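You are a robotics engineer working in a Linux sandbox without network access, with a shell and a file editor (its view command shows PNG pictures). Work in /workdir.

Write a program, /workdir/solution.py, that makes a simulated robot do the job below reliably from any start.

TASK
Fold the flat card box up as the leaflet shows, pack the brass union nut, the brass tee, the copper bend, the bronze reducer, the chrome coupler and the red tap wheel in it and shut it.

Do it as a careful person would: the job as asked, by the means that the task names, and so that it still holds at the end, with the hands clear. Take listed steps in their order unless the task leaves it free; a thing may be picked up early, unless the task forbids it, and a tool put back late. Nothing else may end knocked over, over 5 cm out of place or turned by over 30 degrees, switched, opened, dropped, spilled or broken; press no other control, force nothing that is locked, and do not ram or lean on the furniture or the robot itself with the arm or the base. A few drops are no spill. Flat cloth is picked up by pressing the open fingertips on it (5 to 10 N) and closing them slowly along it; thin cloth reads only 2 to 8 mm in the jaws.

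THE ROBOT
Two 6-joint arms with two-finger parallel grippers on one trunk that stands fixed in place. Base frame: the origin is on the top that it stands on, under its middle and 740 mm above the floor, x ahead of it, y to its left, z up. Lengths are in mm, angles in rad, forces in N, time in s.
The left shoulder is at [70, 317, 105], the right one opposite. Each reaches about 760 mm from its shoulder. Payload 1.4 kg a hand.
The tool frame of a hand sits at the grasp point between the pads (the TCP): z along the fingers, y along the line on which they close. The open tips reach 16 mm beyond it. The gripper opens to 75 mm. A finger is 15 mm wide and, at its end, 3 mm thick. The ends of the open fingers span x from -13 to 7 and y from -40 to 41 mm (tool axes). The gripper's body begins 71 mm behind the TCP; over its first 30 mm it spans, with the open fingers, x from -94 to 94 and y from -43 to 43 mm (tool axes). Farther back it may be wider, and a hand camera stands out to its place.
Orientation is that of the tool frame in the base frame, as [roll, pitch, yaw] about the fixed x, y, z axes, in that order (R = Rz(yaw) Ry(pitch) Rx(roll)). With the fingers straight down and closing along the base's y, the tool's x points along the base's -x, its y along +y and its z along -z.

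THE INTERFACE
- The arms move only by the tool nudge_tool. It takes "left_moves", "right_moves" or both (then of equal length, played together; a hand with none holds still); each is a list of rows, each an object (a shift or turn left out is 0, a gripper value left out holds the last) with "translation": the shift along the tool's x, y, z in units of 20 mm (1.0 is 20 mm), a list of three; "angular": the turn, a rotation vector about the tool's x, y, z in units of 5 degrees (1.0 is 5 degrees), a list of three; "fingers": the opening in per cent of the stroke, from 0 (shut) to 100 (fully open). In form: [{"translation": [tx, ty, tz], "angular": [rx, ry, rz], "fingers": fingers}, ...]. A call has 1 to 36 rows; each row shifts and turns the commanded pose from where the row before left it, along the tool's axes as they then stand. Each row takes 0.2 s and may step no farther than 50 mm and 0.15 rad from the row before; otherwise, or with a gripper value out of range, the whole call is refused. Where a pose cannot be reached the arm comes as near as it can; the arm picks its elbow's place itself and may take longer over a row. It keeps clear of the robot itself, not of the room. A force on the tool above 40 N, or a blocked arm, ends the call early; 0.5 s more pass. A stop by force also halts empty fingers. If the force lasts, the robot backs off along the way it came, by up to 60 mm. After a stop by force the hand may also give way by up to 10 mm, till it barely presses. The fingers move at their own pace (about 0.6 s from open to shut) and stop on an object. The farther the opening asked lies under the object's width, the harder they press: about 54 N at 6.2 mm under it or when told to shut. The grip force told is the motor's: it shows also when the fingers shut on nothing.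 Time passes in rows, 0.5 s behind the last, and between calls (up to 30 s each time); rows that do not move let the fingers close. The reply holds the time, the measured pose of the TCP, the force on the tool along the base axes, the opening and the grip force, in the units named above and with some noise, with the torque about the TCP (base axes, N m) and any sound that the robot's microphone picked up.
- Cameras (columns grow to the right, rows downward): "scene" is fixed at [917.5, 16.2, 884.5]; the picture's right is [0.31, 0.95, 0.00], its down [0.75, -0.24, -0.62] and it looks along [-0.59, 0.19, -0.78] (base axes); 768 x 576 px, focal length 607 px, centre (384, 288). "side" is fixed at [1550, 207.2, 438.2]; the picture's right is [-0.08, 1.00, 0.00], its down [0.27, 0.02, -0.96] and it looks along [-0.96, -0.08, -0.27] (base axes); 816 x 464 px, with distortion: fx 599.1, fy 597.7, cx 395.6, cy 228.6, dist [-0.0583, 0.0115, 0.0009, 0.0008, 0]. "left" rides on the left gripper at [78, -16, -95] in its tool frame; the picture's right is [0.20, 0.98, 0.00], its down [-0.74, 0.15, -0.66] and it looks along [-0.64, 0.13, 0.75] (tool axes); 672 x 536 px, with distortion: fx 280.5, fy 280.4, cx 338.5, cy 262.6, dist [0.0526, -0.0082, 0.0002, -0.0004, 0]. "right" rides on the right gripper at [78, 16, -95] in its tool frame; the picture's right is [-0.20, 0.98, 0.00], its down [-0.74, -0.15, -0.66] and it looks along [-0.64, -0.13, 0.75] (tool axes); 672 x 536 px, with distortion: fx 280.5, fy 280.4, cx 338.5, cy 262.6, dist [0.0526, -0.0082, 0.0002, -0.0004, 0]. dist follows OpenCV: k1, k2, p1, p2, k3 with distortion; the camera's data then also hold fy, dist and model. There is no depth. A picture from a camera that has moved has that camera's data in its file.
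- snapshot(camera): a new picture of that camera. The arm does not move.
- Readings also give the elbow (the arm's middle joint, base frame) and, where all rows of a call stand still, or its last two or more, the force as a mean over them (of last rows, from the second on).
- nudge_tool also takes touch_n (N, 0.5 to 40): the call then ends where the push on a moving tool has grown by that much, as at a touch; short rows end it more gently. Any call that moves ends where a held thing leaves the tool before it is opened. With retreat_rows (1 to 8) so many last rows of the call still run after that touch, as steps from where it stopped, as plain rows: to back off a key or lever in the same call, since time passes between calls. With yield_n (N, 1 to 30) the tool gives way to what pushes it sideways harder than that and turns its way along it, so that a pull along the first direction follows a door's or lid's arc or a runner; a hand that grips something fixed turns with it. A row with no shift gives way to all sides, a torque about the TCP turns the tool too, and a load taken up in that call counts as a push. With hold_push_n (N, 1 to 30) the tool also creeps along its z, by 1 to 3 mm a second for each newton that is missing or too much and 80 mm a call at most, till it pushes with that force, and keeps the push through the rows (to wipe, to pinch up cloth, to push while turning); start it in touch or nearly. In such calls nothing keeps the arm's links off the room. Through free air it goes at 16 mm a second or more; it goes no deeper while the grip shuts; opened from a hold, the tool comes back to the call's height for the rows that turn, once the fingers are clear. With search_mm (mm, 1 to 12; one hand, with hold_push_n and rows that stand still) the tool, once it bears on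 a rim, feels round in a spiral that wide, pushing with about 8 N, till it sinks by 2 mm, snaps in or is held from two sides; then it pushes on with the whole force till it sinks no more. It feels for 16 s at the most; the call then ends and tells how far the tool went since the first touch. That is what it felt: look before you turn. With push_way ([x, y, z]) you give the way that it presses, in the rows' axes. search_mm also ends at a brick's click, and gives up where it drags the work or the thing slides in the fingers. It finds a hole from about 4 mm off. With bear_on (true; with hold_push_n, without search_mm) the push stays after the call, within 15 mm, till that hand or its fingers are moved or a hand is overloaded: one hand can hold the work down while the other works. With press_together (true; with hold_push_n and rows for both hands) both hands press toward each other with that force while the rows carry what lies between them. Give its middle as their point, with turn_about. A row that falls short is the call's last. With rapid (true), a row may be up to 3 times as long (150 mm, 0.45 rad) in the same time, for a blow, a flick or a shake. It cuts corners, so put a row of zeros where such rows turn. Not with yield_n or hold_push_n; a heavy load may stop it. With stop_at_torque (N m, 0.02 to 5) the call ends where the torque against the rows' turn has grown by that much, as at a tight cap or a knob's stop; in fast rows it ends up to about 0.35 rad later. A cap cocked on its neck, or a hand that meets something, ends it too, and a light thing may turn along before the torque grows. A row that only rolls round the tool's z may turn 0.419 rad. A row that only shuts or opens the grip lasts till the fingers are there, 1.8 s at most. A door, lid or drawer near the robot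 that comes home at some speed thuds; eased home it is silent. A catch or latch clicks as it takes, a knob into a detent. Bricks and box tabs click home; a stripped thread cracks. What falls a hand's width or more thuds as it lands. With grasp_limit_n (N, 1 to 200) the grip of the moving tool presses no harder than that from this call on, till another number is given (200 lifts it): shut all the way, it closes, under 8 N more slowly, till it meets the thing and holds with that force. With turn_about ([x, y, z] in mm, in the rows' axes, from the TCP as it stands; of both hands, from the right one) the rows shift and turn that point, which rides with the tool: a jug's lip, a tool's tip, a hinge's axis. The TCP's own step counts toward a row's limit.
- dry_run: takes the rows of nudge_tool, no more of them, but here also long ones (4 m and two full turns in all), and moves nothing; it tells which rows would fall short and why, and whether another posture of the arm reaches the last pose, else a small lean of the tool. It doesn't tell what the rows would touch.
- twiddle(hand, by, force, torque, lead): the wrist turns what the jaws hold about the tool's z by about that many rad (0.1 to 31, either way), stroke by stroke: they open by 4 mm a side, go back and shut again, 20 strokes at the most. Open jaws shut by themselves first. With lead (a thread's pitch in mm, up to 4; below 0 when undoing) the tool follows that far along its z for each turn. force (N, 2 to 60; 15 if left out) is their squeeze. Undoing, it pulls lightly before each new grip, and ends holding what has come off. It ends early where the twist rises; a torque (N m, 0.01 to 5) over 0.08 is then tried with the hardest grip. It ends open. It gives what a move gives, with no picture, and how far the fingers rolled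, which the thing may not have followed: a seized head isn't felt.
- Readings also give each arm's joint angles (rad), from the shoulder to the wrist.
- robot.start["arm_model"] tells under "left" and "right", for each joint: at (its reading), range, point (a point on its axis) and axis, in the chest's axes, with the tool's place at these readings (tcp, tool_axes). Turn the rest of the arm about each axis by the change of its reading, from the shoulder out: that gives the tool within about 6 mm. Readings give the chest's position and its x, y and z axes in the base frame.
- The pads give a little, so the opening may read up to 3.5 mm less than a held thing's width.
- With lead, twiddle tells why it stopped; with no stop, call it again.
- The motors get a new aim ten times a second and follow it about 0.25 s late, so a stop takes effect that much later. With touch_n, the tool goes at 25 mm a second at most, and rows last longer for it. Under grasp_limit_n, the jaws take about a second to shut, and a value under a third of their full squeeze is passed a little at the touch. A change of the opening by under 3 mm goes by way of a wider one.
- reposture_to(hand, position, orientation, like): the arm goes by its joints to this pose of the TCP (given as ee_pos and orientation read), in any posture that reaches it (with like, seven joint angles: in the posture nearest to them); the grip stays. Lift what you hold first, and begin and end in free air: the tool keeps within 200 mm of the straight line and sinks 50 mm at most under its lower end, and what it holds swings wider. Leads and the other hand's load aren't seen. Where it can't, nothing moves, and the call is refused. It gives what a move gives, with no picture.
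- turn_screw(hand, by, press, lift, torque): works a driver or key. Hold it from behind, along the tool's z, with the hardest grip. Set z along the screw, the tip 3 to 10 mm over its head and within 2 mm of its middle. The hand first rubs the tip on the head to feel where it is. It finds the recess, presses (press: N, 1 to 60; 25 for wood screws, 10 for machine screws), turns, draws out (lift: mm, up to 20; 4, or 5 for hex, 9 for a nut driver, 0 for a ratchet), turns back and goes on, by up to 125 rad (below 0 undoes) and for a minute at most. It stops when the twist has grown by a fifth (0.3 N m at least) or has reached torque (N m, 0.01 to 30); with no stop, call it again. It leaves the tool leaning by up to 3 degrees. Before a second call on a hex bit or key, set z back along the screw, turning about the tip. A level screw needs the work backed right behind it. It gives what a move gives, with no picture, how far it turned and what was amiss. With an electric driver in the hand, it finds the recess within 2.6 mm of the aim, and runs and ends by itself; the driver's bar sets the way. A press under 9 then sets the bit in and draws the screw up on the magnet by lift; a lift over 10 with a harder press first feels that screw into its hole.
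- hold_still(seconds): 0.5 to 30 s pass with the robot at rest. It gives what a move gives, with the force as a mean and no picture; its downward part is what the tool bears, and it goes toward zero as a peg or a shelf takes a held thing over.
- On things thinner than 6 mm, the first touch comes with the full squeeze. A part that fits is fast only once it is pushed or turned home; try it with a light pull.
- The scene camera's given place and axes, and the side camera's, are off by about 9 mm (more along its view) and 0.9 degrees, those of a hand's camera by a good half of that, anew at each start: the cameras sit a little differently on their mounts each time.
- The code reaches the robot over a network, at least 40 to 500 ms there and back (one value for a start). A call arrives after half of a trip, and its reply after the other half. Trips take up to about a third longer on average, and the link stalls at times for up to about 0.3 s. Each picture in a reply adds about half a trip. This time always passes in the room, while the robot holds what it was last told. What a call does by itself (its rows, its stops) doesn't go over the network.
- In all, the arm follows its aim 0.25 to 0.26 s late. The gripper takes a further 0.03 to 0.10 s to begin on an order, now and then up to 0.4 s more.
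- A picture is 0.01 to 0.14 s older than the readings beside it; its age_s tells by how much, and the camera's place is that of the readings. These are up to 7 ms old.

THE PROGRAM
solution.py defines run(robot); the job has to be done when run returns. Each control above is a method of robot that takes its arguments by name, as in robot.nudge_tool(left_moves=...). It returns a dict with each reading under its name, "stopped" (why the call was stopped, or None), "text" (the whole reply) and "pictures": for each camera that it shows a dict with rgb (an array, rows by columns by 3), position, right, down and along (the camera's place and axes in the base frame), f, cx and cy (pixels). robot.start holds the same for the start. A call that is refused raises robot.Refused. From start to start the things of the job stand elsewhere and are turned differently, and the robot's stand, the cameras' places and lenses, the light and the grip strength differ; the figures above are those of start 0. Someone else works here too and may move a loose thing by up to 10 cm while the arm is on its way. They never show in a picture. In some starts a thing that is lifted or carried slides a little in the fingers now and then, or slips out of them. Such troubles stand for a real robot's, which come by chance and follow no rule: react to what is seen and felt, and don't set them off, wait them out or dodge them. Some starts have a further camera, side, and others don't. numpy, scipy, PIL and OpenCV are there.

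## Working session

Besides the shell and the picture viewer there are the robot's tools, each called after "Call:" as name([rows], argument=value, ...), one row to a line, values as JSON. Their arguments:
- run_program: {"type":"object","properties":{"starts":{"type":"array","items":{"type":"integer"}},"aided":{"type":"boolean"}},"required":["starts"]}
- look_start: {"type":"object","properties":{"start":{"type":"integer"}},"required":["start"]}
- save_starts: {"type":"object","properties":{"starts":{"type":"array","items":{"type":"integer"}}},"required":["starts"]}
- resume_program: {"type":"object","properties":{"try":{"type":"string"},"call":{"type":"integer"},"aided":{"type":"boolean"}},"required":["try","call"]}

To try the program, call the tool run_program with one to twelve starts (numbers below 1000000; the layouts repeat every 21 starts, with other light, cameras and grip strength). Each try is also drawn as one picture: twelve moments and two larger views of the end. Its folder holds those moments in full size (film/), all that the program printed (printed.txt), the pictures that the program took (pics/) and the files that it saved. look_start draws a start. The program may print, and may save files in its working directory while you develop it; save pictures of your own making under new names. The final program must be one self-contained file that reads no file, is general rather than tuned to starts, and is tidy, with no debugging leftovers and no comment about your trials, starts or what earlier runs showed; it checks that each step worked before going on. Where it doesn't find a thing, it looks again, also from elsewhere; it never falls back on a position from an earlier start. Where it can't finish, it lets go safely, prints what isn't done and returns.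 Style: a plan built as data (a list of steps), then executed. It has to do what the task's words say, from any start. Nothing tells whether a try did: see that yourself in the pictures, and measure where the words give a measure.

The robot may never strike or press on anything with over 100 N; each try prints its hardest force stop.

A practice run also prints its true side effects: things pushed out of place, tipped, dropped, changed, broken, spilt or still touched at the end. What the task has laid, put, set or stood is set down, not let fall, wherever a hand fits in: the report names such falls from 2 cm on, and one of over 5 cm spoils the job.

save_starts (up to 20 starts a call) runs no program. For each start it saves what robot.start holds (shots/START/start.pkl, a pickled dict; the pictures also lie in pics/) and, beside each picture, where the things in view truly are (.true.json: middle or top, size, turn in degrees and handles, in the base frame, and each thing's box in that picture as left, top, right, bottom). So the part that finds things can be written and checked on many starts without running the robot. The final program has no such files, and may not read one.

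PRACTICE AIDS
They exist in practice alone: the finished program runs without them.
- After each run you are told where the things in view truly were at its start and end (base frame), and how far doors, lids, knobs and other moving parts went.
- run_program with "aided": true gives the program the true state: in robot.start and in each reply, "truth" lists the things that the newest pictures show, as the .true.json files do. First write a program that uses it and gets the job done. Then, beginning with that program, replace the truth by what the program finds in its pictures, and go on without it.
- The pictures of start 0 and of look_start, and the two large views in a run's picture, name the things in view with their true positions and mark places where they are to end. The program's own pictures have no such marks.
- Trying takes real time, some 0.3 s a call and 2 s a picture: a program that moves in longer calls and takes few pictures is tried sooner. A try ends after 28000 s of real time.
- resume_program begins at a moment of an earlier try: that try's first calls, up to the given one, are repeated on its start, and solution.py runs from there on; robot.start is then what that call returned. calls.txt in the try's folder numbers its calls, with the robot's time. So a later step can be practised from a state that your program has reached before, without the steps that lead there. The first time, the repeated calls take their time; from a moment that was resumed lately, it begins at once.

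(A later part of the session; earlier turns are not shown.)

```bash
cd /workdir; cat src/c_sight.py
```

```text
# ---------------------------------------------------------------- seeing the box

class View:
    """A picture, the pose of its camera, and balls that cover the robot at that moment."""

    def __init__(self, picture, camera, balls):
        self.pose, self.balls = camera, balls
        self.rgb = np.asarray(picture["rgb"], np.float32)
        self.focal = np.array([picture["f"], picture.get("fy", picture["f"])])
        self.centre = np.array([picture["cx"], picture["cy"]])
        self.lens = picture.get("dist", np.zeros(5))
        self.cardness = np.log(np.maximum(self.rgb @ np.float32([0.5, 0.5, -0.5]), 0) + 20)
        self.warmth = cv2.GaussianBlur(np.log((self.rgb[..., 0] + 8) / (self.rgb[..., 2] + 8)), (0, 0), 1)
        self.slopes = {}

    def pixels(self, points, camera=None):
        camera = self.pose if camera is None else camera
        c = (points - camera[:3, 3]) @ camera[:3, :3]
        depth = np.maximum(c[..., 2], 1e-3)
        x, y = c[..., 0] / depth, c[..., 1] / depth
        k1, k2, p1, p2, k3 = self.lens
        r = np.minimum(x * x + y * y, 3)
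        bent = [x * k + 2 * p1 * x * y + p2 * (r + 2 * x * x), y * k + 2 * p2 * x * y + p1 * (r + 2 * y * y)]
        return np.stack(bent, -1) * self.focal + self.centre

    def shows(self, points):
        pixels = self.pixels(points)
        framed = ((pixels > 3) & (pixels < np.array(self.rgb.shape[1::-1]) - 4)).all(-1)
        rays, centres = points - self.pose[:3, 3], self.balls[:, :3] - self.pose[:3, 3]
        length = norm(rays, axis=-1, keepdims=True)
        onward = (rays / length) @ centres.T
        nearest = np.clip(onward, 0, length)
        miss = (centres ** 2).sum(1) - 2 * nearest * onward + nearest ** 2
        return framed & (miss > self.balls[:, 3] ** 2).all(-1)

    def slope(self, blur):
        """The gradient of cardness, scaled so that a step reads alike at every blur."""
        if blur not in self.slopes:
            smooth = cv2.GaussianBlur(self.cardness, (0, 0), blur)
            self.slopes[blur] = np.dstack(np.gradient(smooth)[::-1]) * np.float32(2.5 * math.hypot(blur, 1))
        return self.slopes[blur]

    def edge_response(self, points, along, level, tolerance):
        """From -1 to 1: how well the picture shows an edge within so many mm of each point."""
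        scale = self.focal[0] / np.median(norm(points[0] - self.pose[:3, 3], axis=-1))
        at = self.pixels(points)
        way = unit(self.pixels(points + along) - at)
        g = sample(self.slope(2 ** max(round(math.log2(tolerance * scale)), 0)), at)
        inward = g[..., 0] * way[..., 1] - g[..., 1] * way[..., 0]
        return (np.where(level, inward, abs(inward)) - abs((g * way).sum(-1))) / (norm(g, axis=-1) + 0.2)


def sample(image, pixels):
    return cv2.remap(image, pixels.astype(np.float32), None, cv2.INTER_LINEAR)


def grid(*axes):
    return np.stack(np.meshgrid(*axes, indexing="ij"), -1).reshape(-1, len(axes))


def placed(points, moves):
    """The points once for each move (x, y, yaw)."""
    c, s = cos(moves[:, 2:]), sin(moves[:, 2:])
    x, y, z = points.T
    return np.stack([c * x - s * y + moves[:, :1], s * x + c * y + moves[:, 1:2], z + 0 * c], -1)


def find_box(views, frame, angles, reach, twist, panels=PANELS, finest=0.4):
    """The box frame near the given one that fits the views best, and how well it fits (0 to 1)."""
    step, quality = max(reach / 8, 2.0), 0
    while step >= finest:
        turns = max(math.ceil(twist / step * 3), 1)
        shifts = np.arange(-reach, reach + 0.01, step)
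        moves = grid(shifts, shifts, np.linspace(-twist, twist, 2 * turns + 1))
        score, count = np.zeros(len(moves)), 0
        for view in views:
            points, along, level = visible_edges(view, frame, angles, panels)
            if len(points) < 20:
                continue
            every = slice(None, None, max(int(step / 3), 1))
            points, along, level = points[every], along[every], level[every]
            count += len(points)
            for i in range(0, len(moves), 2000):
                part = moves[i:i + 2000]
                score[i:i + 2000] += view.edge_response(
                    apply(frame, placed(points, part)), placed(along, part * [0, 0, 1]) @ frame[:3, :3].T,
                    level, step * 0.6).sum(1)
        if not count:
            return frame, 0
        frame, quality = frame @ planar(*moves[score.argmax()]), score.max() / count
        reach, twist, step = step * 1.5, step / 2, step / 2
    return frame, quality


def search_box(view, centre, angles):
    """As find_box, for a box that may be turned any way and lie far from that point."""
    guesses = [find_box([view], planar(*centre[:2], yaw), angles, 150, 15, finest=8) for yaw in range(0, 360, 30)]
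    guesses.sort(key=lambda guess: -guess[1])
    return max((find_box([view], frame, angles, 16, 4) for frame, _ in guesses[:3]), key=lambda guess: guess[1])


def find_angle(views, frame, angles, name, low, high):
    """The angle of a crease that fits the views best, and how well it fits (0 to 1)."""
    trials, scores, counts = np.arange(low, high + 0.1, 2.0), [], []
    for angle in trials:
        response = []
        for view in views:
            points, along, level = visible_edges(view, frame, {**angles, name: angle}, carried_by(name))
            if len(points):
                near = apply(frame, points + 1.2 * np.vstack([np.eye(3), -np.eye(3)])[:, None])
                response += [*view.edge_response(near, along @ frame[:3, :3].T, level, 0.7).max(0)]
        scores.append(np.sum(response))
        counts.append(len(response))
    scores, counts = np.array(scores), np.array(counts)
    usual = np.median(scores / np.maximum(counts, 1))
    best = np.argmax((scores - usual * counts) / np.sqrt(counts + 10))
    return trials[best], scores[best] / (counts[best] + 5)


def rough_camera(view, frame):
    """Where the camera stood, seen from the flat blank, by ever narrower rounds of random trials."""
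    eye = apply(inv(frame), view.pose[:3, 3])
    points, along, level = (part[::2] for part in visible_edges(view, frame, {}))
    random, mean, spread = np.random.default_rng(0), np.zeros(6), np.diag([15, 15, 6, 2.5, 2.5, 3.0]) ** 2
    for tolerance in np.geomspace(9, 1.2, 12):
        moves = random.multivariate_normal(mean, spread, 1200)
        turns = Rotation.from_rotvec(moves[:, 3:], degrees=True).as_matrix().transpose(0, 2, 1)
        moved = (points - eye) @ turns + eye + moves[:, None, :3]
        score = view.edge_response(apply(frame, moved), along @ turns @ frame[:3, :3].T, level, tolerance).mean(1)
        best = moves[np.argsort(-score)[:50]]
        mean, spread = best.mean(0), np.cov(best.T) * 1.5
    return inv(frame @ shift(*mean[:3]) @ about(eye, rotation(np.radians(mean[3:])))) @ view.pose


def find_camera(view, frame):
    """As rough_camera, but to a fraction of a pixel; None if the blank does not show as it should."""
    if len(visible_edges(view, frame, {})[0]) < 80:
        return None
    camera = rough_camera(view, frame)
    points, along, _ = visible_edges(view, view.pose @ inv(camera), {})
    brightness = cv2.GaussianBlur(view.rgb[..., :2].mean(2) + 25, (0, 0), 0.7)
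    for reach in (6, 4, 3, 3):
        at = view.pixels(points, camera)
        outward = unit(view.pixels(points + along, camera) - at)[:, ::-1] * [-1, 1]
        offsets = np.arange(-reach - 1, reach + 1.1, 0.5)
        profile = sample(brightness, at[:, None] + outward[:, None] * offsets[:, None])
        fall = (profile[:, :-2] - profile[:, 2:]) / (profile.max(1, keepdims=True) + 1)
        k = fall[:, 1:-1].argmax(1) + 1
        a, b, c = (fall[np.arange(len(k)), k + i] for i in (-1, 0, 1))
        edge = at + outward * (offsets[k + 1] + np.clip((a - c) / (a - 2 * b + c - 1e-9) / 4, -0.5, 0.5))[:, None]

        def misses(x):
            return ((view.pixels(points, camera @ small_motion(x)) - edge) * outward).sum(1)[b > 0.05]

        x = least_squares(lambda x: np.r_[misses(x), x * 0.05], np.zeros(6), loss="cauchy", f_scale=reach / 6).x
        fitting = (abs(misses(x)) < 1).sum()
        camera = camera @ small_motion(x)
    return camera if fitting > max(60, 0.6 * len(points)) else None


FINGERTIPS = np.array([(6, -39.5, 0), (6, 39.5, 0)])


def find_fingertips(arm, views):
    """The pixels of the two open fingertips, which stay dark while the card passes behind them."""
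    cardness = np.max([cv2.GaussianBlur(np.exp(view.cardness), (0, 0), 0.7) for view in views], 0)
    tips = []
    for x, y in views[0].pixels(FINGERTIPS, arm.mount).astype(int):
        window = cardness[y - 40:y + 50, x - 40:x + 40]
        threshold = (np.median(window[:30]) + np.percentile(window[-15:], 10)) / 2
        _, labels, stats, _ = cv2.connectedComponentsWithStats((window < threshold).astype(np.uint8))
        finger = 1 + stats[1:, cv2.CC_STAT_AREA].argmax()
        top = stats[finger, cv2.CC_STAT_TOP]
        tips.append([x - 40 + np.nonzero(labels[top:top + 2] == finger)[1].mean(), y - 40.5 + top])
    return np.array(tips)


Sighting = namedtuple("Sighting", "hand joints view camera placement")


def fit_arms(arms, sightings, placements):
    """Both arms' errors and the blank's placements that fit the sightings best, and each sighting's miss."""
    views = {hand: [s.view for s in sightings if s.hand == hand] for hand in HANDS}
    tips = {hand: find_fingertips(arms[hand], views[hand]) for hand in HANDS}
    sightings = [s for s in sightings if s.camera is not None]

    def unpack(x):
        errors = dict(zip(HANDS, ERROR_MEAN + x[:46].reshape(2, -1) * ERROR_SPREAD))
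        return errors, [T @ planar(*move) for T, move in zip(placements, x[46:].reshape(-1, 3))]

    def misses(errors, frames):
        for s in sightings:
            arm, e = arms[s.hand], errors[s.hand]
            miss = inv(arm.tip(s.joints, e)) @ frames[s.placement] @ s.camera @ inv(arm.true_mount(e))
            yield np.r_[miss[:3, 3], np.degrees(rotation_vector(miss[:3, :3])) * 2.5]

    def residuals(x):
        errors, frames = unpack(x)
        off = [views[h][0].pixels(FINGERTIPS, arms[h].true_mount(errors[h])) - tips[h] for h in HANDS]
        return np.r_[np.ravel(list(misses(errors, frames))) / 0.7, np.ravel(off) / 1.5, x[:46], x[46:] / 100]

    errors, frames = unpack(least_squares(residuals, np.zeros(46 + 3 * len(placements)), method="lm", ftol=1e-3).x)
    return errors, frames, [norm(miss) for miss in misses(errors, frames)]


def find_table(views, centre, foot):
    """The table frame, from the line ahead where the warm wood ends; its origin lies abreast of foot."""
    way, distance = 0, 200
    for ways, distances, gap in ((np.arange(-100, 101, 2.0), np.arange(-200, 160, 4.0), 9),
                                 (np.arange(-3, 3.1, 0.2), np.arange(-12, 12.1, 0.5), 2.5)):
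        lines = grid(way + ways, distance + distances)
        outward = np.c_[cos(lines[:, 0]), sin(lines[:, 0])]
        moves = np.c_[centre[:2] + lines[:, 1:] * outward, lines[:, 0]]
        spots = [placed(grid([side], np.linspace(-280, 280, 24), [0]), moves) for side in (-gap, gap)]
        score = np.zeros(len(lines))
        for view in views:
            shown = view.shows(spots[0]) & view.shows(spots[1])
            step = np.subtract(*(sample(view.warmth, view.pixels(p)) for p in spots))
            above = outward @ (view.pose[:2, 3] - centre[:2]) < lines[:, 1]
            score += (np.clip(step, -0.15, 0.15) * shown).sum(1) * above
        way, distance = lines[score.argmax()]
    if score.max() < 1:
        raise Failed("the table's edge is not to be seen")
    table = planar(*(centre + distance * compass(way))[:2], way + 90)
    return table @ shift(x=apply(inv(table), foot)[0])
```

```bash
cd /workdir; cat src/e_rig.py
```

```text
# ---------------------------------------------------------------- moving

NO_PUSH = np.zeros(3)
TRUNK = np.array([(0, 0, 15, 55), (0, 0, 45, 55), (0, 0, 90, 42)] + [(-0.4 * t, 0, 90 + t, 28) for t in range(30, 400, 30)])


def gap(balls, others):
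    return (cdist(balls[:, :3], others[:, :3]) - balls[:, 3:] - others[:, 3]).min()


class Rig:
    """The two arms and what is known of the box. Poses and pushes are given in the box frame."""

    def __init__(self, robot):
        self.robot, self.reply, self.sounds = robot, robot.start, ""
        self.arms = {hand: Arm(hand, robot.start) for hand in HANDS}
        self.scene = camera_pose(robot.start["pictures"]["scene"])
        self.box, self.table, self.angles = np.eye(4), None, {}
        self.sightings, self.placements, self.fittings = [], [], {}
        self.holder, self.carrying = None, False

    def joints(self, hand):
        return np.array(self.reply[hand + "_joint angles"])[JOINTS]

    def width(self, hand):
        return self.reply[hand + "_gripper_width"]

    def at(self, hand):
        return inv(self.box) @ self.arms[hand].tip(self.joints(hand))

    def aim(self, hand):
        return inv(self.box) @ self.arms[hand].tip(self.arms[hand].goal)

    def balls(self, hand):
        return self.arms[hand].balls(self.joints(hand), self.width(hand))

    def call(self, tool, **arguments):
        reply = getattr(self.robot, tool)(**arguments)
        self.sounds += " ".join(re.findall(r"heard:.*", reply["text"]))
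        if tool != "snapshot":
            self.reply = reply
        return reply

    def wait(self, seconds):
        self.call("hold_still", seconds=seconds)

    def view(self, camera):
        picture = self.call("snapshot", camera=camera)["pictures"][camera]
        balls = np.vstack([TRUNK] + [self.balls(hand)[:-1 if hand == camera else None] for hand in HANDS])
        if camera == "scene":
            return View(picture, self.scene, balls)
        arm = self.arms[camera]
        creep = inv(reading(self.reply, camera) @ TIP @ arm.mount) @ camera_pose(picture)
        return View(picture, arm.tip(self.joints(camera)) @ arm.true_mount() @ creep, balls)

    def settle_for_reading(self):
        """Take the arms' measured places as their aims."""
        for hand, arm in self.arms.items():
            arm.told, arm.goal, arm.push = reading(self.reply, hand), self.joints(hand), NO_PUSH

    def play(self, paths, widths):
        """Run lists of (joints, push) together; a width is an opening or a pair (from, to)."""
        count, done = max(map(len, paths.values())), 0
        while done < count:
            moves = {}
            for hand, path in paths.items():
                moves[hand + "_moves"] = rows = []
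                for i in range(done, min(done + 36, count)):
                    rows.append(self.arms[hand].row(*path[min(i, len(path) - 1)]))
                    if hand in widths:
                        rows[-1]["fingers"] = float(np.interp(i + 1, [0, count], np.resize(widths[hand], 2))) / 0.75
            self.call("nudge_tool", **moves)
            stop = self.reply["stopped"]
            if stop and "left the tool" in stop and not self.carrying:
                for hand, arm in self.arms.items():
                    arm.told = reading(self.reply, hand)
                    paths.setdefault(hand, [(arm.goal, arm.push)])
                row = re.search(r"row (\d+)", self.reply["text"])
                done = min(done + (int(row[1]) - 1 if row else 0), count - 1)
            elif stop:
                self.settle_for_reading()
                raise Failed(stop)
            elif "out of reach" in self.reply["text"]:
                for hand in paths:
                    self.call("reposture_to", hand=hand, position=self.reply[hand + "_ee_pos"],
                              orientation=self.reply[hand + "_orientation"], like=self.reply[hand + "_joint angles"])
                self.settle_for_reading()
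                raise Failed("an arm could not reach its pose")
            else:
                done += 36

    def move(self, step=30, angle=0.1, grip=None, **ways):
        """Move hands together in straight lines, each through a list of poses or (pose, push)."""
        lines = {}
        for hand, way in ways.items():
            way = [p if isinstance(p, tuple) else (p, NO_PUSH) for p in (way if isinstance(way, list) else [way])]
            lines[hand] = [(self.box @ self.aim(hand), self.arms[hand].push)]
            lines[hand] += [(self.box @ T, self.box[:3, :3] @ push) for T, push in way]
        paths = {hand: [] for hand in ways}
        for k in range(1, max(map(len, lines.values()))):
            legs = {hand: (line[min(k, len(line)) - 1], line[min(k, len(line) - 1)]) for hand, line in lines.items()}
            n = max(math.ceil(strides(A, B, step, angle) + norm(g - f) / 3 - 1e-6) for (A, f), (B, g) in legs.values())
            for hand, ((A, f), (B, g)) in legs.items():
                for t in np.linspace(0, 1, max(n, 1) + 1)[1:]:
                    paths[hand].append((self.arms[hand].solve(blend(A, B, t))[0], f + (g - f) * t))
        self.play(paths, grip or {})

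    def follow(self, hand, stages, step, most):
        """Move through (pose, push) stages, and make up with so many newtons at most for what the hand lags."""
        arm, R, extra = self.arms[hand], self.box[:3, :3], np.zeros(3)
        for T, push in stages:
            self.move(step=step, **{hand: (T, push + extra)})
            lag = (T - self.at(hand))[:3, 3]
            if norm(lag) > 22:
                raise Failed(f"the {hand} hand is stuck")
            extra = extra + 0.7 * arm.force_for(arm.goal, R @ lag) @ R
            extra *= most / max(norm(extra), most)

    def grip(self, hand, width):
        self.play({hand: [(self.arms[hand].goal, self.arms[hand].push)]}, {hand: width})

    def robot_gap(self, hand, balls):
        """The least room between an arm's balls and the trunk, the other arm or its own upper arm."""
        own = np.vstack([[*self.arms[hand].foot + 40 * UP, 45], balls[:9] + [0, 0, 0, 5]])
        return min(gap(balls, TRUNK), gap(balls, self.balls(OTHER[hand])) - 15, gap(balls[19:], own))

    def crowding(self, hand, path, width):
        """How much a path of the joints crowds the robot, the box and the table; 0 if it is clear."""
        card = np.pad(apply(self.box, card_points(self.angles)), [(0, 0), (0, 1)])
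        total = 0
        for q in path:
            balls = self.arms[hand].balls(q, width)
            gaps = [self.robot_gap(hand, balls), gap(balls, card)]
            if self.table is not None:
                _, inland, height = apply(inv(self.table), balls[19:, :3]).T
                gaps.append((np.hypot(np.minimum(inland, 0), np.maximum(height, 0)) - balls[19:, 3]).min() - 10)
            total += sum(max(20 - room, 0) ** 2 for room in gaps)
        return total

    def travel(self, hand, goal, width):
        """Swing a hand by its joints to a pose, by the way that keeps clearest of everything."""
        arm = self.arms[hand]
        start, end = arm.tip(arm.goal), self.box @ goal
        routes = [[]] + [[shift(z=up) @ start, shift(z=max(start[2, 3] + up - end[2, 3], 30)) @ end] for up in (40, 90)]
        routes += [[shift(z=up) @ start] for up in (40, 90)] + [[shift(z=up) @ end] for up in (50, 110)]
        routes += [[start @ shift(z=-50), end @ shift(z=-50)]]
        routes += [[pose([*start[:2, 3], high], start[:3, :3]), pose([*end[:2, 3], high], end[:3, :3])]
                   for high in (130, 180)]
        best = None
        for route in routes:
            path = [arm.goal]
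            for T in route + [end]:
                path += arm.swing(path[-1], arm.solve(T)[0])
            crowding = self.crowding(hand, path[1:-1], max(width, self.width(hand)) if len(path) < 6 else width)
            if best is None or crowding + 15 * len(path) < best[0]:
                best = crowding + 15 * len(path), path
            if crowding < 20:
                break
        self.play({hand: [(q, NO_PUSH) for q in best[1][1:]]}, {hand: width})

    def lift_off(self, hand, height=60):
        """Ease a hand's push and take it straight up."""
        self.move(**{hand: [self.aim(hand), shift(z=height) @ self.aim(hand)]})
```

```bash
cd /workdir; cat src/f_blank.py src/g_look.py src/y_plan.py dev.py build.py res_at.py
```

```text
# ---------------------------------------------------------------- finding and placing the blank

# Ways to look at the blank: height of the tips; heading and way of leaning, from the arm's own bearing; lean.
FIRST_LOOKS = [(140, 0, 0, 15), (110, 5, -60, 20), (50, 10, 0, 5), (110, 40, 40, 22)]
CLOSER_LOOKS = [(120, 0, 0, 15), (80, 0, 65, 30), (80, 0, -65, 30), (80, 0, 0, 35), (80, -65, 0, 12), (80, 65, 0, 12)]
AT_EDGE = planar(-55, 29, 0)
PARKING = {"left": (20, 330), "right": (-25, 330)}


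def looking_at(target, R, height):
    """The pose of a hand, turned by R, in which its camera shows the target clear of the fingers."""
    eye, ray = R @ [78, 0, -111], R @ [-sin(24), 0, cos(24)]
    return pose(target - eye - ray * (target[2] - height - eye[2]) / ray[2], R)


def bearing_from(rig, hand, point):
    """The compass direction, in the box frame, in which an arm reaches for that point."""
    return bearing(point - apply(inv(rig.box), rig.arms[hand].foot))


def park(rig, hand, width=75):
    way, radius = PARKING[hand]
    place = rig.arms[hand].foot + radius * compass(way) + 170 * UP
    rig.travel(hand, inv(rig.box) @ pose(place, upright(way, 15)), width)


def search_from_afar(rig):
    """Find the box anywhere in the scene camera's picture."""
    view = rig.view("scene")
    between = (rig.arms["left"].foot + rig.arms["right"].foot) / 2 + [180, 60, 0]
    frame, quality = search_box(view, between, rig.angles)
    if quality < 0.15:
        raise Failed("the box is not to be seen")
    rig.box = frame
    return view


def take_sightings(rig, looks):
    """Look at the flat blank with both hands, and correct the arms' models and the box frame by it."""
    seen, target = [], np.array([0, 10, 0])
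    for hand in HANDS:
        way = bearing_from(rig, hand, target)
        for height, heading, toward, lean in looks:
            goal = looking_at(target, leaning(way + heading, way + toward, lean), height)
            if rig.crowding(hand, [rig.arms[hand].solve(rig.box @ goal)[0]], 75) > 100:
                continue
            rig.travel(hand, goal, 75)
            rig.wait(0.5)
            view = rig.view(hand)
            seen.append(Sighting(hand, rig.joints(hand), view, find_camera(view, rig.box), len(rig.placements)))
        park(rig, hand)
    if any(sum(s.hand == hand and s.camera is not None for s in seen) < 2 for hand in HANDS):
        raise Failed("the hands' cameras do not show the blank")
    errors, frames, misses = fit_arms(rig.arms, rig.sightings + seen, rig.placements + [rig.box])
    if max(misses) > 3.5:
        raise Failed("the looks at the blank disagree")
    for hand in HANDS:
        rig.arms[hand].errors = errors[hand]
    rig.sightings, rig.placements, rig.box = rig.sightings + seen, frames, frames[-1]
    views = []
    for s in rig.sightings:
        if s.placement == 0 and s.camera is not None:
            s.view.pose = frames[0] @ s.camera
            views.append(s.view)
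    rig.table = find_table(views, frames[0][:3, 3], rig.arms["left"].foot)


def find_blank(rig):
    for hand in HANDS:
        start = rig.aim(hand)
        rig.move(**{hand: shift(z=max(185 - start[2, 3], 0)) @ start})
    search_from_afar(rig)
    for hand in HANDS:
        park(rig, hand)
    view = search_from_afar(rig)
    camera = find_camera(view, rig.box)
    take_sightings(rig, FIRST_LOOKS)
    if camera is not None:
        rig.scene = rig.box @ camera


def slide(rig, goal):
    """Press two shut hands on the card and draw it toward a frame, as far as the table bears them."""
    move = inv(rig.box) @ goal

    def spot(hand, place, share=0):
        point = apply(blend(np.eye(4), move, share), [*place, CARD])
        return pose(point, upright(bearing_from(rig, hand, point), 4))

    def borne(hand, place):
        """The largest share of the move that leaves a hand over the table; the card lags behind the hands."""
        return max((share for share in np.arange(0.05, 1.3, 0.05)
                    if (inv(rig.table) @ rig.box @ spot(hand, place, share))[1, 3] > 15), default=0)

    def merit(place):
        arm = rig.arms["right"]
        room = rig.robot_gap("right", arm.balls(arm.solve(rig.box @ spot("right", place))[0], 0))
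        return min(room, 14) + 10 * borne("right", place)

    flat = not rig.angles
    places = {"left": (118, 50) if flat else (70, 200)}
    rig.travel("left", shift(z=35) @ spot("left", places["left"]), 0)
    places["right"] = max([(-118, 50), (-118, 15), (-118, -20), (-115, -55)], key=merit) if flat else (-30, 10)
    rig.travel("right", shift(z=35) @ spot("right", places["right"]), 0)
    share = min(borne(*item) for item in places.items())
    starts, ends = ({hand: spot(hand, places[hand], t) for hand in HANDS} for t in (0, share))
    press = -4 * UP
    pulls = {hand: press + 1.8 * unit((ends[hand] - starts[hand])[:3, 3]) for hand in HANDS}
    rig.move(step=15, **{h: [shift(z=3) @ starts[h], (starts[h], press)] for h in HANDS})
    rig.move(step=12, **{h: [(starts[h], pulls[h]), (ends[h], pulls[h])] for h in HANDS})
    rig.move(step=15, **{h: [ends[h], shift(z=85) @ ends[h]] for h in HANDS})
    rig.box = rig.box @ blend(np.eye(4), move, 0.7 * share)


def at_edge(rig, slack=1.0):
    miss = inv(rig.table @ AT_EDGE) @ rig.box
    return abs(miss[0, 3]) < 12 * slack and abs(miss[1, 3]) < 5 * slack and abs(yaw_of(miss)) < 2.5 * slack


def bring_to_edge(rig):
    """Slide the blank till its front hangs over the table's edge, where fingers get under it."""
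    for _ in range(7):
        if at_edge(rig):
            return
        slide(rig, rig.table @ AT_EDGE)
        rig.box, quality = find_box([rig.view(hand) for hand in HANDS], rig.box, rig.angles, 56, 12)
        if quality < 0.25:
            for hand in HANDS:
                park(rig, hand)
            search_from_afar(rig)
    raise Failed("the blank does not come to the table's edge")


def measure_arms(rig):
    for hand in HANDS:
        park(rig, hand)
    take_sightings(rig, CLOSER_LOOKS)
# ---------------------------------------------------------------- keeping track of the box

WALLS = ("floor", "left side", "right side", "front wall", "wall top", "inner wall")
LOOKOUTS = {
    "left flank": ("right", pose([-150, 0, 95], upright(0, 15))),
    "left corner": ("right", pose([-160, -90, 85], upright(25, 15))),
    "right flank": ("left", pose([150, 0, 95], upright(-175, 15))),
    "right corner": ("left", pose([170, 110, 110], upright(-130, 15))),
    "behind": ("left", pose([60, 280, 190], upright(-70, 30))),
}


def firm_panels(angles):
    """The panels whose places are sure: those that still lie flat, and the walls once they are locked."""
    locked = angles.get("inner wall", 0) > 80
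    return [name for name, T in panel_poses(angles).items() if np.allclose(T, np.eye(4)) or locked and name in WALLS]


def locate(rig, views):
    """Correct the box frame by these views; where it does not fit well, the box is searched for farther off."""
    firm = firm_panels(rig.angles)
    frame, quality = find_box(views, rig.box, rig.angles, 6, 2, firm)
    if quality < 0.35:
        moved, better = find_box(views, rig.box, rig.angles, 40 if rig.holder else 112, 20, firm)
        if better > quality + 0.08:
            frame, quality = moved, better
    if quality > 0.15:
        rig.box = frame
    return quality > 0.15


def look_from(rig, place):
    """A view by a camera where it is, or from a lookout if there is room for the hand."""
    if place in LOOKOUTS:
        place, goal = LOOKOUTS[place]
        if rig.crowding(place, [rig.arms[place].solve(rig.box @ goal)[0]], rig.width(place)) < 100:
            rig.travel(place, goal, rig.width(place))
    return rig.view(place)


def creases_stand(rig, places, creases):
    """Whether each crease, given as (least, usual, most) angle, shows within its bounds."""
    rig.angles.update({name: usual for name, (_, usual, _) in creases.items()})
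    views = []
    for place in places:
        views.append(look_from(rig, place))
        locate(rig, views)
        good = True
        for name, (least, _, most) in creases.items():
            angle, quality = find_angle(views, rig.box, rig.angles, name, 0, 130)
            if quality > 0.2:
                rig.angles[name] = angle
            good &= quality > 0.2 and least <= angle <= most
        if good:
            return True
    return False
# ---------------------------------------------------------------- the plan

Step = namedtuple("Step", "text action check")


def doing(function, *arguments):
    return lambda rig: function(rig, *arguments)


def showing(places, creases):
    return doing(creases_stand, places, creases)


def side_steps(side):
    places = [side + " flank", side + " corner", "scene"]
    return [Step(f"raise the {side} side", doing(raise_side, side), showing(places, {side + " side": (68, 79, 110)}))]


def ear_steps(side):
    places = [side + " flank", side + " corner", "scene"]
    return [
        Step(f"fold in the {side} back ear", doing(fold_ear, side, 1),
             showing(places, {side + " side": (50, 68, 110), side + " back ear": (86, 98, 130)})),
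        Step(f"fold in the {side} front ear", doing(fold_ear, side, -1),
             showing(places, {side + " side": (50, 68, 110), side + " front ear": (60, 80, 110)})),
        Step(f"set the {side} side upright", doing(straighten_side, side), showing(places, {side + " side": (70, 80, 110)})),
    ]


FRONT = ["right", "left corner", "scene"]
LID = ["left", "behind", "scene"]
PLAN = [
    Step("find the box", find_blank, lambda rig: True),
    Step("slide it to the table's edge", bring_to_edge, at_edge),
    Step("measure the arms against it", measure_arms, lambda rig: True),
    *side_steps("left"), *side_steps("right"), *ear_steps("right"), *ear_steps("left"),
    Step("raise the front wall", raise_front, showing(FRONT, {"front wall": (33, 48, 75)})),
    Step("fold the wall's top over", crease_wall_top, showing(FRONT, {"front wall": (20, 42, 75), "wall top": (38, 52, 90)})),
    Step("lock the inner wall", lock_front, showing(FRONT, {"inner wall": (85, 97, 110), "wall top": (70, 85, 100), "front wall": (80, 89, 100)})),
    Step("raise the back wall and the lid", doing(lift_lid, (112, 229), 94), showing(LID, {"back wall": (24, 38, 70)})),
    Step("fold in the right wing", doing(crease_wing, "right"), showing(LID, {"back wall": (18, 36, 70), "right wing": (60, 78, 130)})),
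    Step("fold in the left wing", doing(crease_wing, "left"), showing(LID, {"back wall": (18, 34, 70), "left wing": (60, 78, 130)})),
    Step("fold in the flap", crease_flap, showing(LID, {"back wall": (0, 25, 70), "flap": (44, 58, 85)})),
    Step("set the right wing upright", doing(press_wing, "right"), showing(LID, {"back wall": (0, 8, 70), "right wing": (86, 93, 130)})),
    Step("set the left wing upright", doing(press_wing, "left"), showing(LID, {"back wall": (0, 5, 70), "left wing": (86, 93, 130)})),
    Step("raise the lid again", doing(lift_lid, (70, 243), 82), showing(LID, {"back wall": (18, 30, 50)})),
    Step("shut the lid", shut_lid, showing(LID, {"back wall": (80, 89, 100), "lid": (84, 91, 105)})),
]
"development harness: logs views with truth, marks for resume"
import sys,pickle,time,os,traceback
sys.path.insert(0,'/workdir')
import prog
from prog import *
np.set_printoptions(precision=1,suppress=True,linewidth=200)
NM={'right lid wing':'right wing','left lid wing':'left wing','lid flap':'flap'}
TAB=planar((254.6+301.3)/2**.5,(254.6-301.3)/2**.5,45)
def xy(T): return '(%.1f %.1f %.1f)'%(T[0,3],T[1,3],yaw_of(T))
def ab(n): return 'lid' if n=='lid' else ''.join(w[0] for w in n.split())
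class Spy:
    def __init__(s,robot): s.robot=robot; s.start=robot.start; s.Refused=robot.Refused; s.calls=0; s.truth={}; s.known={}; s.t0=time.time()
    def __getattr__(s,n):
        def f(**k):
            r=getattr(s.robot,n)(**k); s.calls+=1; s.last=r
            if n=='snapshot': s.truth={t['name']:t for t in r.get('truth') or []}; s.known.update(s.truth)
            short=[l for l in r['text'].split('\n') if not l.startswith(('left_','right_','chest','clock')) and 'joints allow' not in l and 'so far' not in l] if n!='snapshot' else []
            if short: print('  !!',s.calls,' / '.join(short)[:260])
            return r
        return f
LOG=[]; V=dict(verbose=True)
def truth_line(rig):
    T=rig.robot.truth; b=T.get('flat card box'); o=''
    if b: o='true '+xy(inv(TAB)@planar(*b['centre'][:2],b['yaw']))+(' tilt %d'%b['tilt'] if b.get('tilt') else '')
    return o+' '+' '.join('%s=%.0f'%(ab(NM.get(n[14:],n[14:])),t['now']) for n,t in T.items() if abs(t.get('now',0))>1.5)
_view=Rig.view
def view(rig,c):
    v=_view(rig,c); p=dict(rig.robot.last['pictures'][c]); p['rgb']=None
    LOG.append(dict(cam=c,pic=p,file=len(LOG),pose=v.pose.copy(),balls=v.balls,box=rig.box.copy(),angles=dict(rig.angles),truth=rig.robot.truth,known=dict(rig.robot.known),r={k:x for k,x in rig.reply.items() if k not in('pictures','truth')},call=rig.robot.calls,step=V.get('step')))
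    os.makedirs('views',exist_ok=True); cv2.imwrite('views/%03d.png'%(len(LOG)-1),v.rgb[:,:,::-1].astype(np.uint8))
    if V['verbose']: print('   view',len(LOG)-1,c[0],truth_line(rig)[:V.get('cut',26)])
    return v
Rig.view=view
_play=Rig.play; RES=[]
def play(rig,paths,widths):
    try: _play(rig,paths,widths)
    finally:
        for h in paths:
            a=rig.arms[h]; RES.append(dict(h=h,call=rig.robot.calls,step=V.get('step'),err=np.degrees(rig.joints(h)-a.goal),drag=a.drag.copy(),push=a.push@rig.box[:3,:3],q=a.goal,at=rig.at(h),aim=rig.aim(h),F=np.array(rig.reply[h+'_contact_force'])@rig.box[:3,:3],w=rig.width(h),t=rig.reply['clock']))
Rig.play=play
def wrap_print(name,fmt):
    f=getattr(prog,name)
    def g(*a,**k):
        t=time.process_time(); r=f(*a,**k)
        if sys._getframe(1).f_code.co_name not in ('search_box','<listcomp>','<genexpr>') or name!='find_box':
            if V['verbose']: print('    ',name,fmt(r,a),'%.1fs'%(time.process_time()-t))
        return r
    setattr(prog,name,g)
def tb(T): return xy(inv(V['rig'].table if V['rig'].table is not None else TAB)@T)
wrap_print('find_box',lambda r,a:tb(r[0])+' q%.2f'%r[1])
wrap_print('search_box',lambda r,a:tb(r[0])+' q%.2f'%r[1])
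wrap_print('find_angle',lambda r,a:'%s %.0f q%.2f'%(a[3],*r))
wrap_print('find_table',lambda r,a:xy(inv(TAB)@r))
wrap_print('fit_arms',lambda r,a:' '.join(map(tb,r[1]))+' misses '+str(np.array(r[2])))
MARKS={}
def mark(rig,i):
    d={k:v for k,v in rig.__dict__.items() if k not in('robot','reply','sightings')}
    MARKS[i]=pickle.dumps((d,rig.robot.calls,rig.robot.known)); save()
def save():
    pickle.dump(MARKS,open('marks.pkl','wb')); pickle.dump((LOG,RES),open('log.pkl','wb'))
def setup(robot,resume=None):
    spy=Spy(robot); rig=Rig.__new__(Rig) if resume else Rig(spy); V['rig']=rig; rig.robot,rig.reply=spy,robot.start
    if resume:
        d,spy.calls,spy.known=pickle.loads(pickle.load(open('/workdir/runs/%s/marks.pkl'%resume[0],'rb'))[resume[1]]); rig.__dict__.update(d)
    return rig
_cs=prog.creases_stand
def creases_stand(rig,places,creases):
    rig.robot.known={}; ok=_cs(rig,places,creases)
    def tr():
        K={NM.get(n[14:],n[14:]):t['now'] for n,t in rig.robot.known.items() if 'now' in t}
        return {n:K.get(n) for n in creases}
    t=tr(); print('  CHECK',ok,' '.join('%s %.0f/%s'%(ab(n),rig.angles[n],t[n]) for n in creases))
    if not ok and V.get('lenient') and all(t[n] is None or c[0]-3<=t[n]<=c[2] for n,c in creases.items()):
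        rig.angles.update({n:c[1] if t[n] is None else t[n] for n,c in creases.items()}); return True
    return ok
prog.creases_stand=creases_stand
exec(open('/workdir/src/y_plan.py').read(),prog.__dict__); PLAN=prog.PLAN
def steps(rig,first=0,last=99,plan=None):
    V['lenient']=True
    try:
        for i,st in list(enumerate(plan or PLAN))[first:last]:
            V['step']=i; mark(rig,i); print('STEP',i,st.text,'call',rig.robot.calls,'t %.0f real %.0f'%(rig.reply['clock'],time.time()-rig.robot.t0))
            st.action(rig)
            if not st.check(rig): print('FAILED'); break
        mark(rig,i+1); print('END',i+1,'call',rig.robot.calls,'t %.0f real %.0f'%(rig.reply['clock'],time.time()-rig.robot.t0))
    except Exception: traceback.print_exc(file=sys.stdout,limit=-3); save()
import glob
src='\n\n\n'.join(open(f).read().strip() for f in sorted(glob.glob('/workdir/src/[a-y]_*.py')))+'\n'
open('/workdir/prog.py','w').write(src)
"writes solution.py resuming from RUN at step MARK; prints the call"
import sys,pickle,glob,os
from prog import *
run=os.path.basename(sorted(glob.glob('/workdir/runs/'+sys.argv[1]+'*'))[0]); m=int(sys.argv[2]); last=sys.argv[3] if len(sys.argv)>3 else 99
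print(run,'call',pickle.loads(pickle.load(open(f'/workdir/runs/{run}/marks.pkl','rb'))[m])[1])
open('solution.py','w').write(f'''import sys; sys.path.insert(0,'/workdir')
from dev import *
def run(robot):
    rig=setup(robot,({run!r},{m}))
    steps(rig,{m},{last})
''')
```

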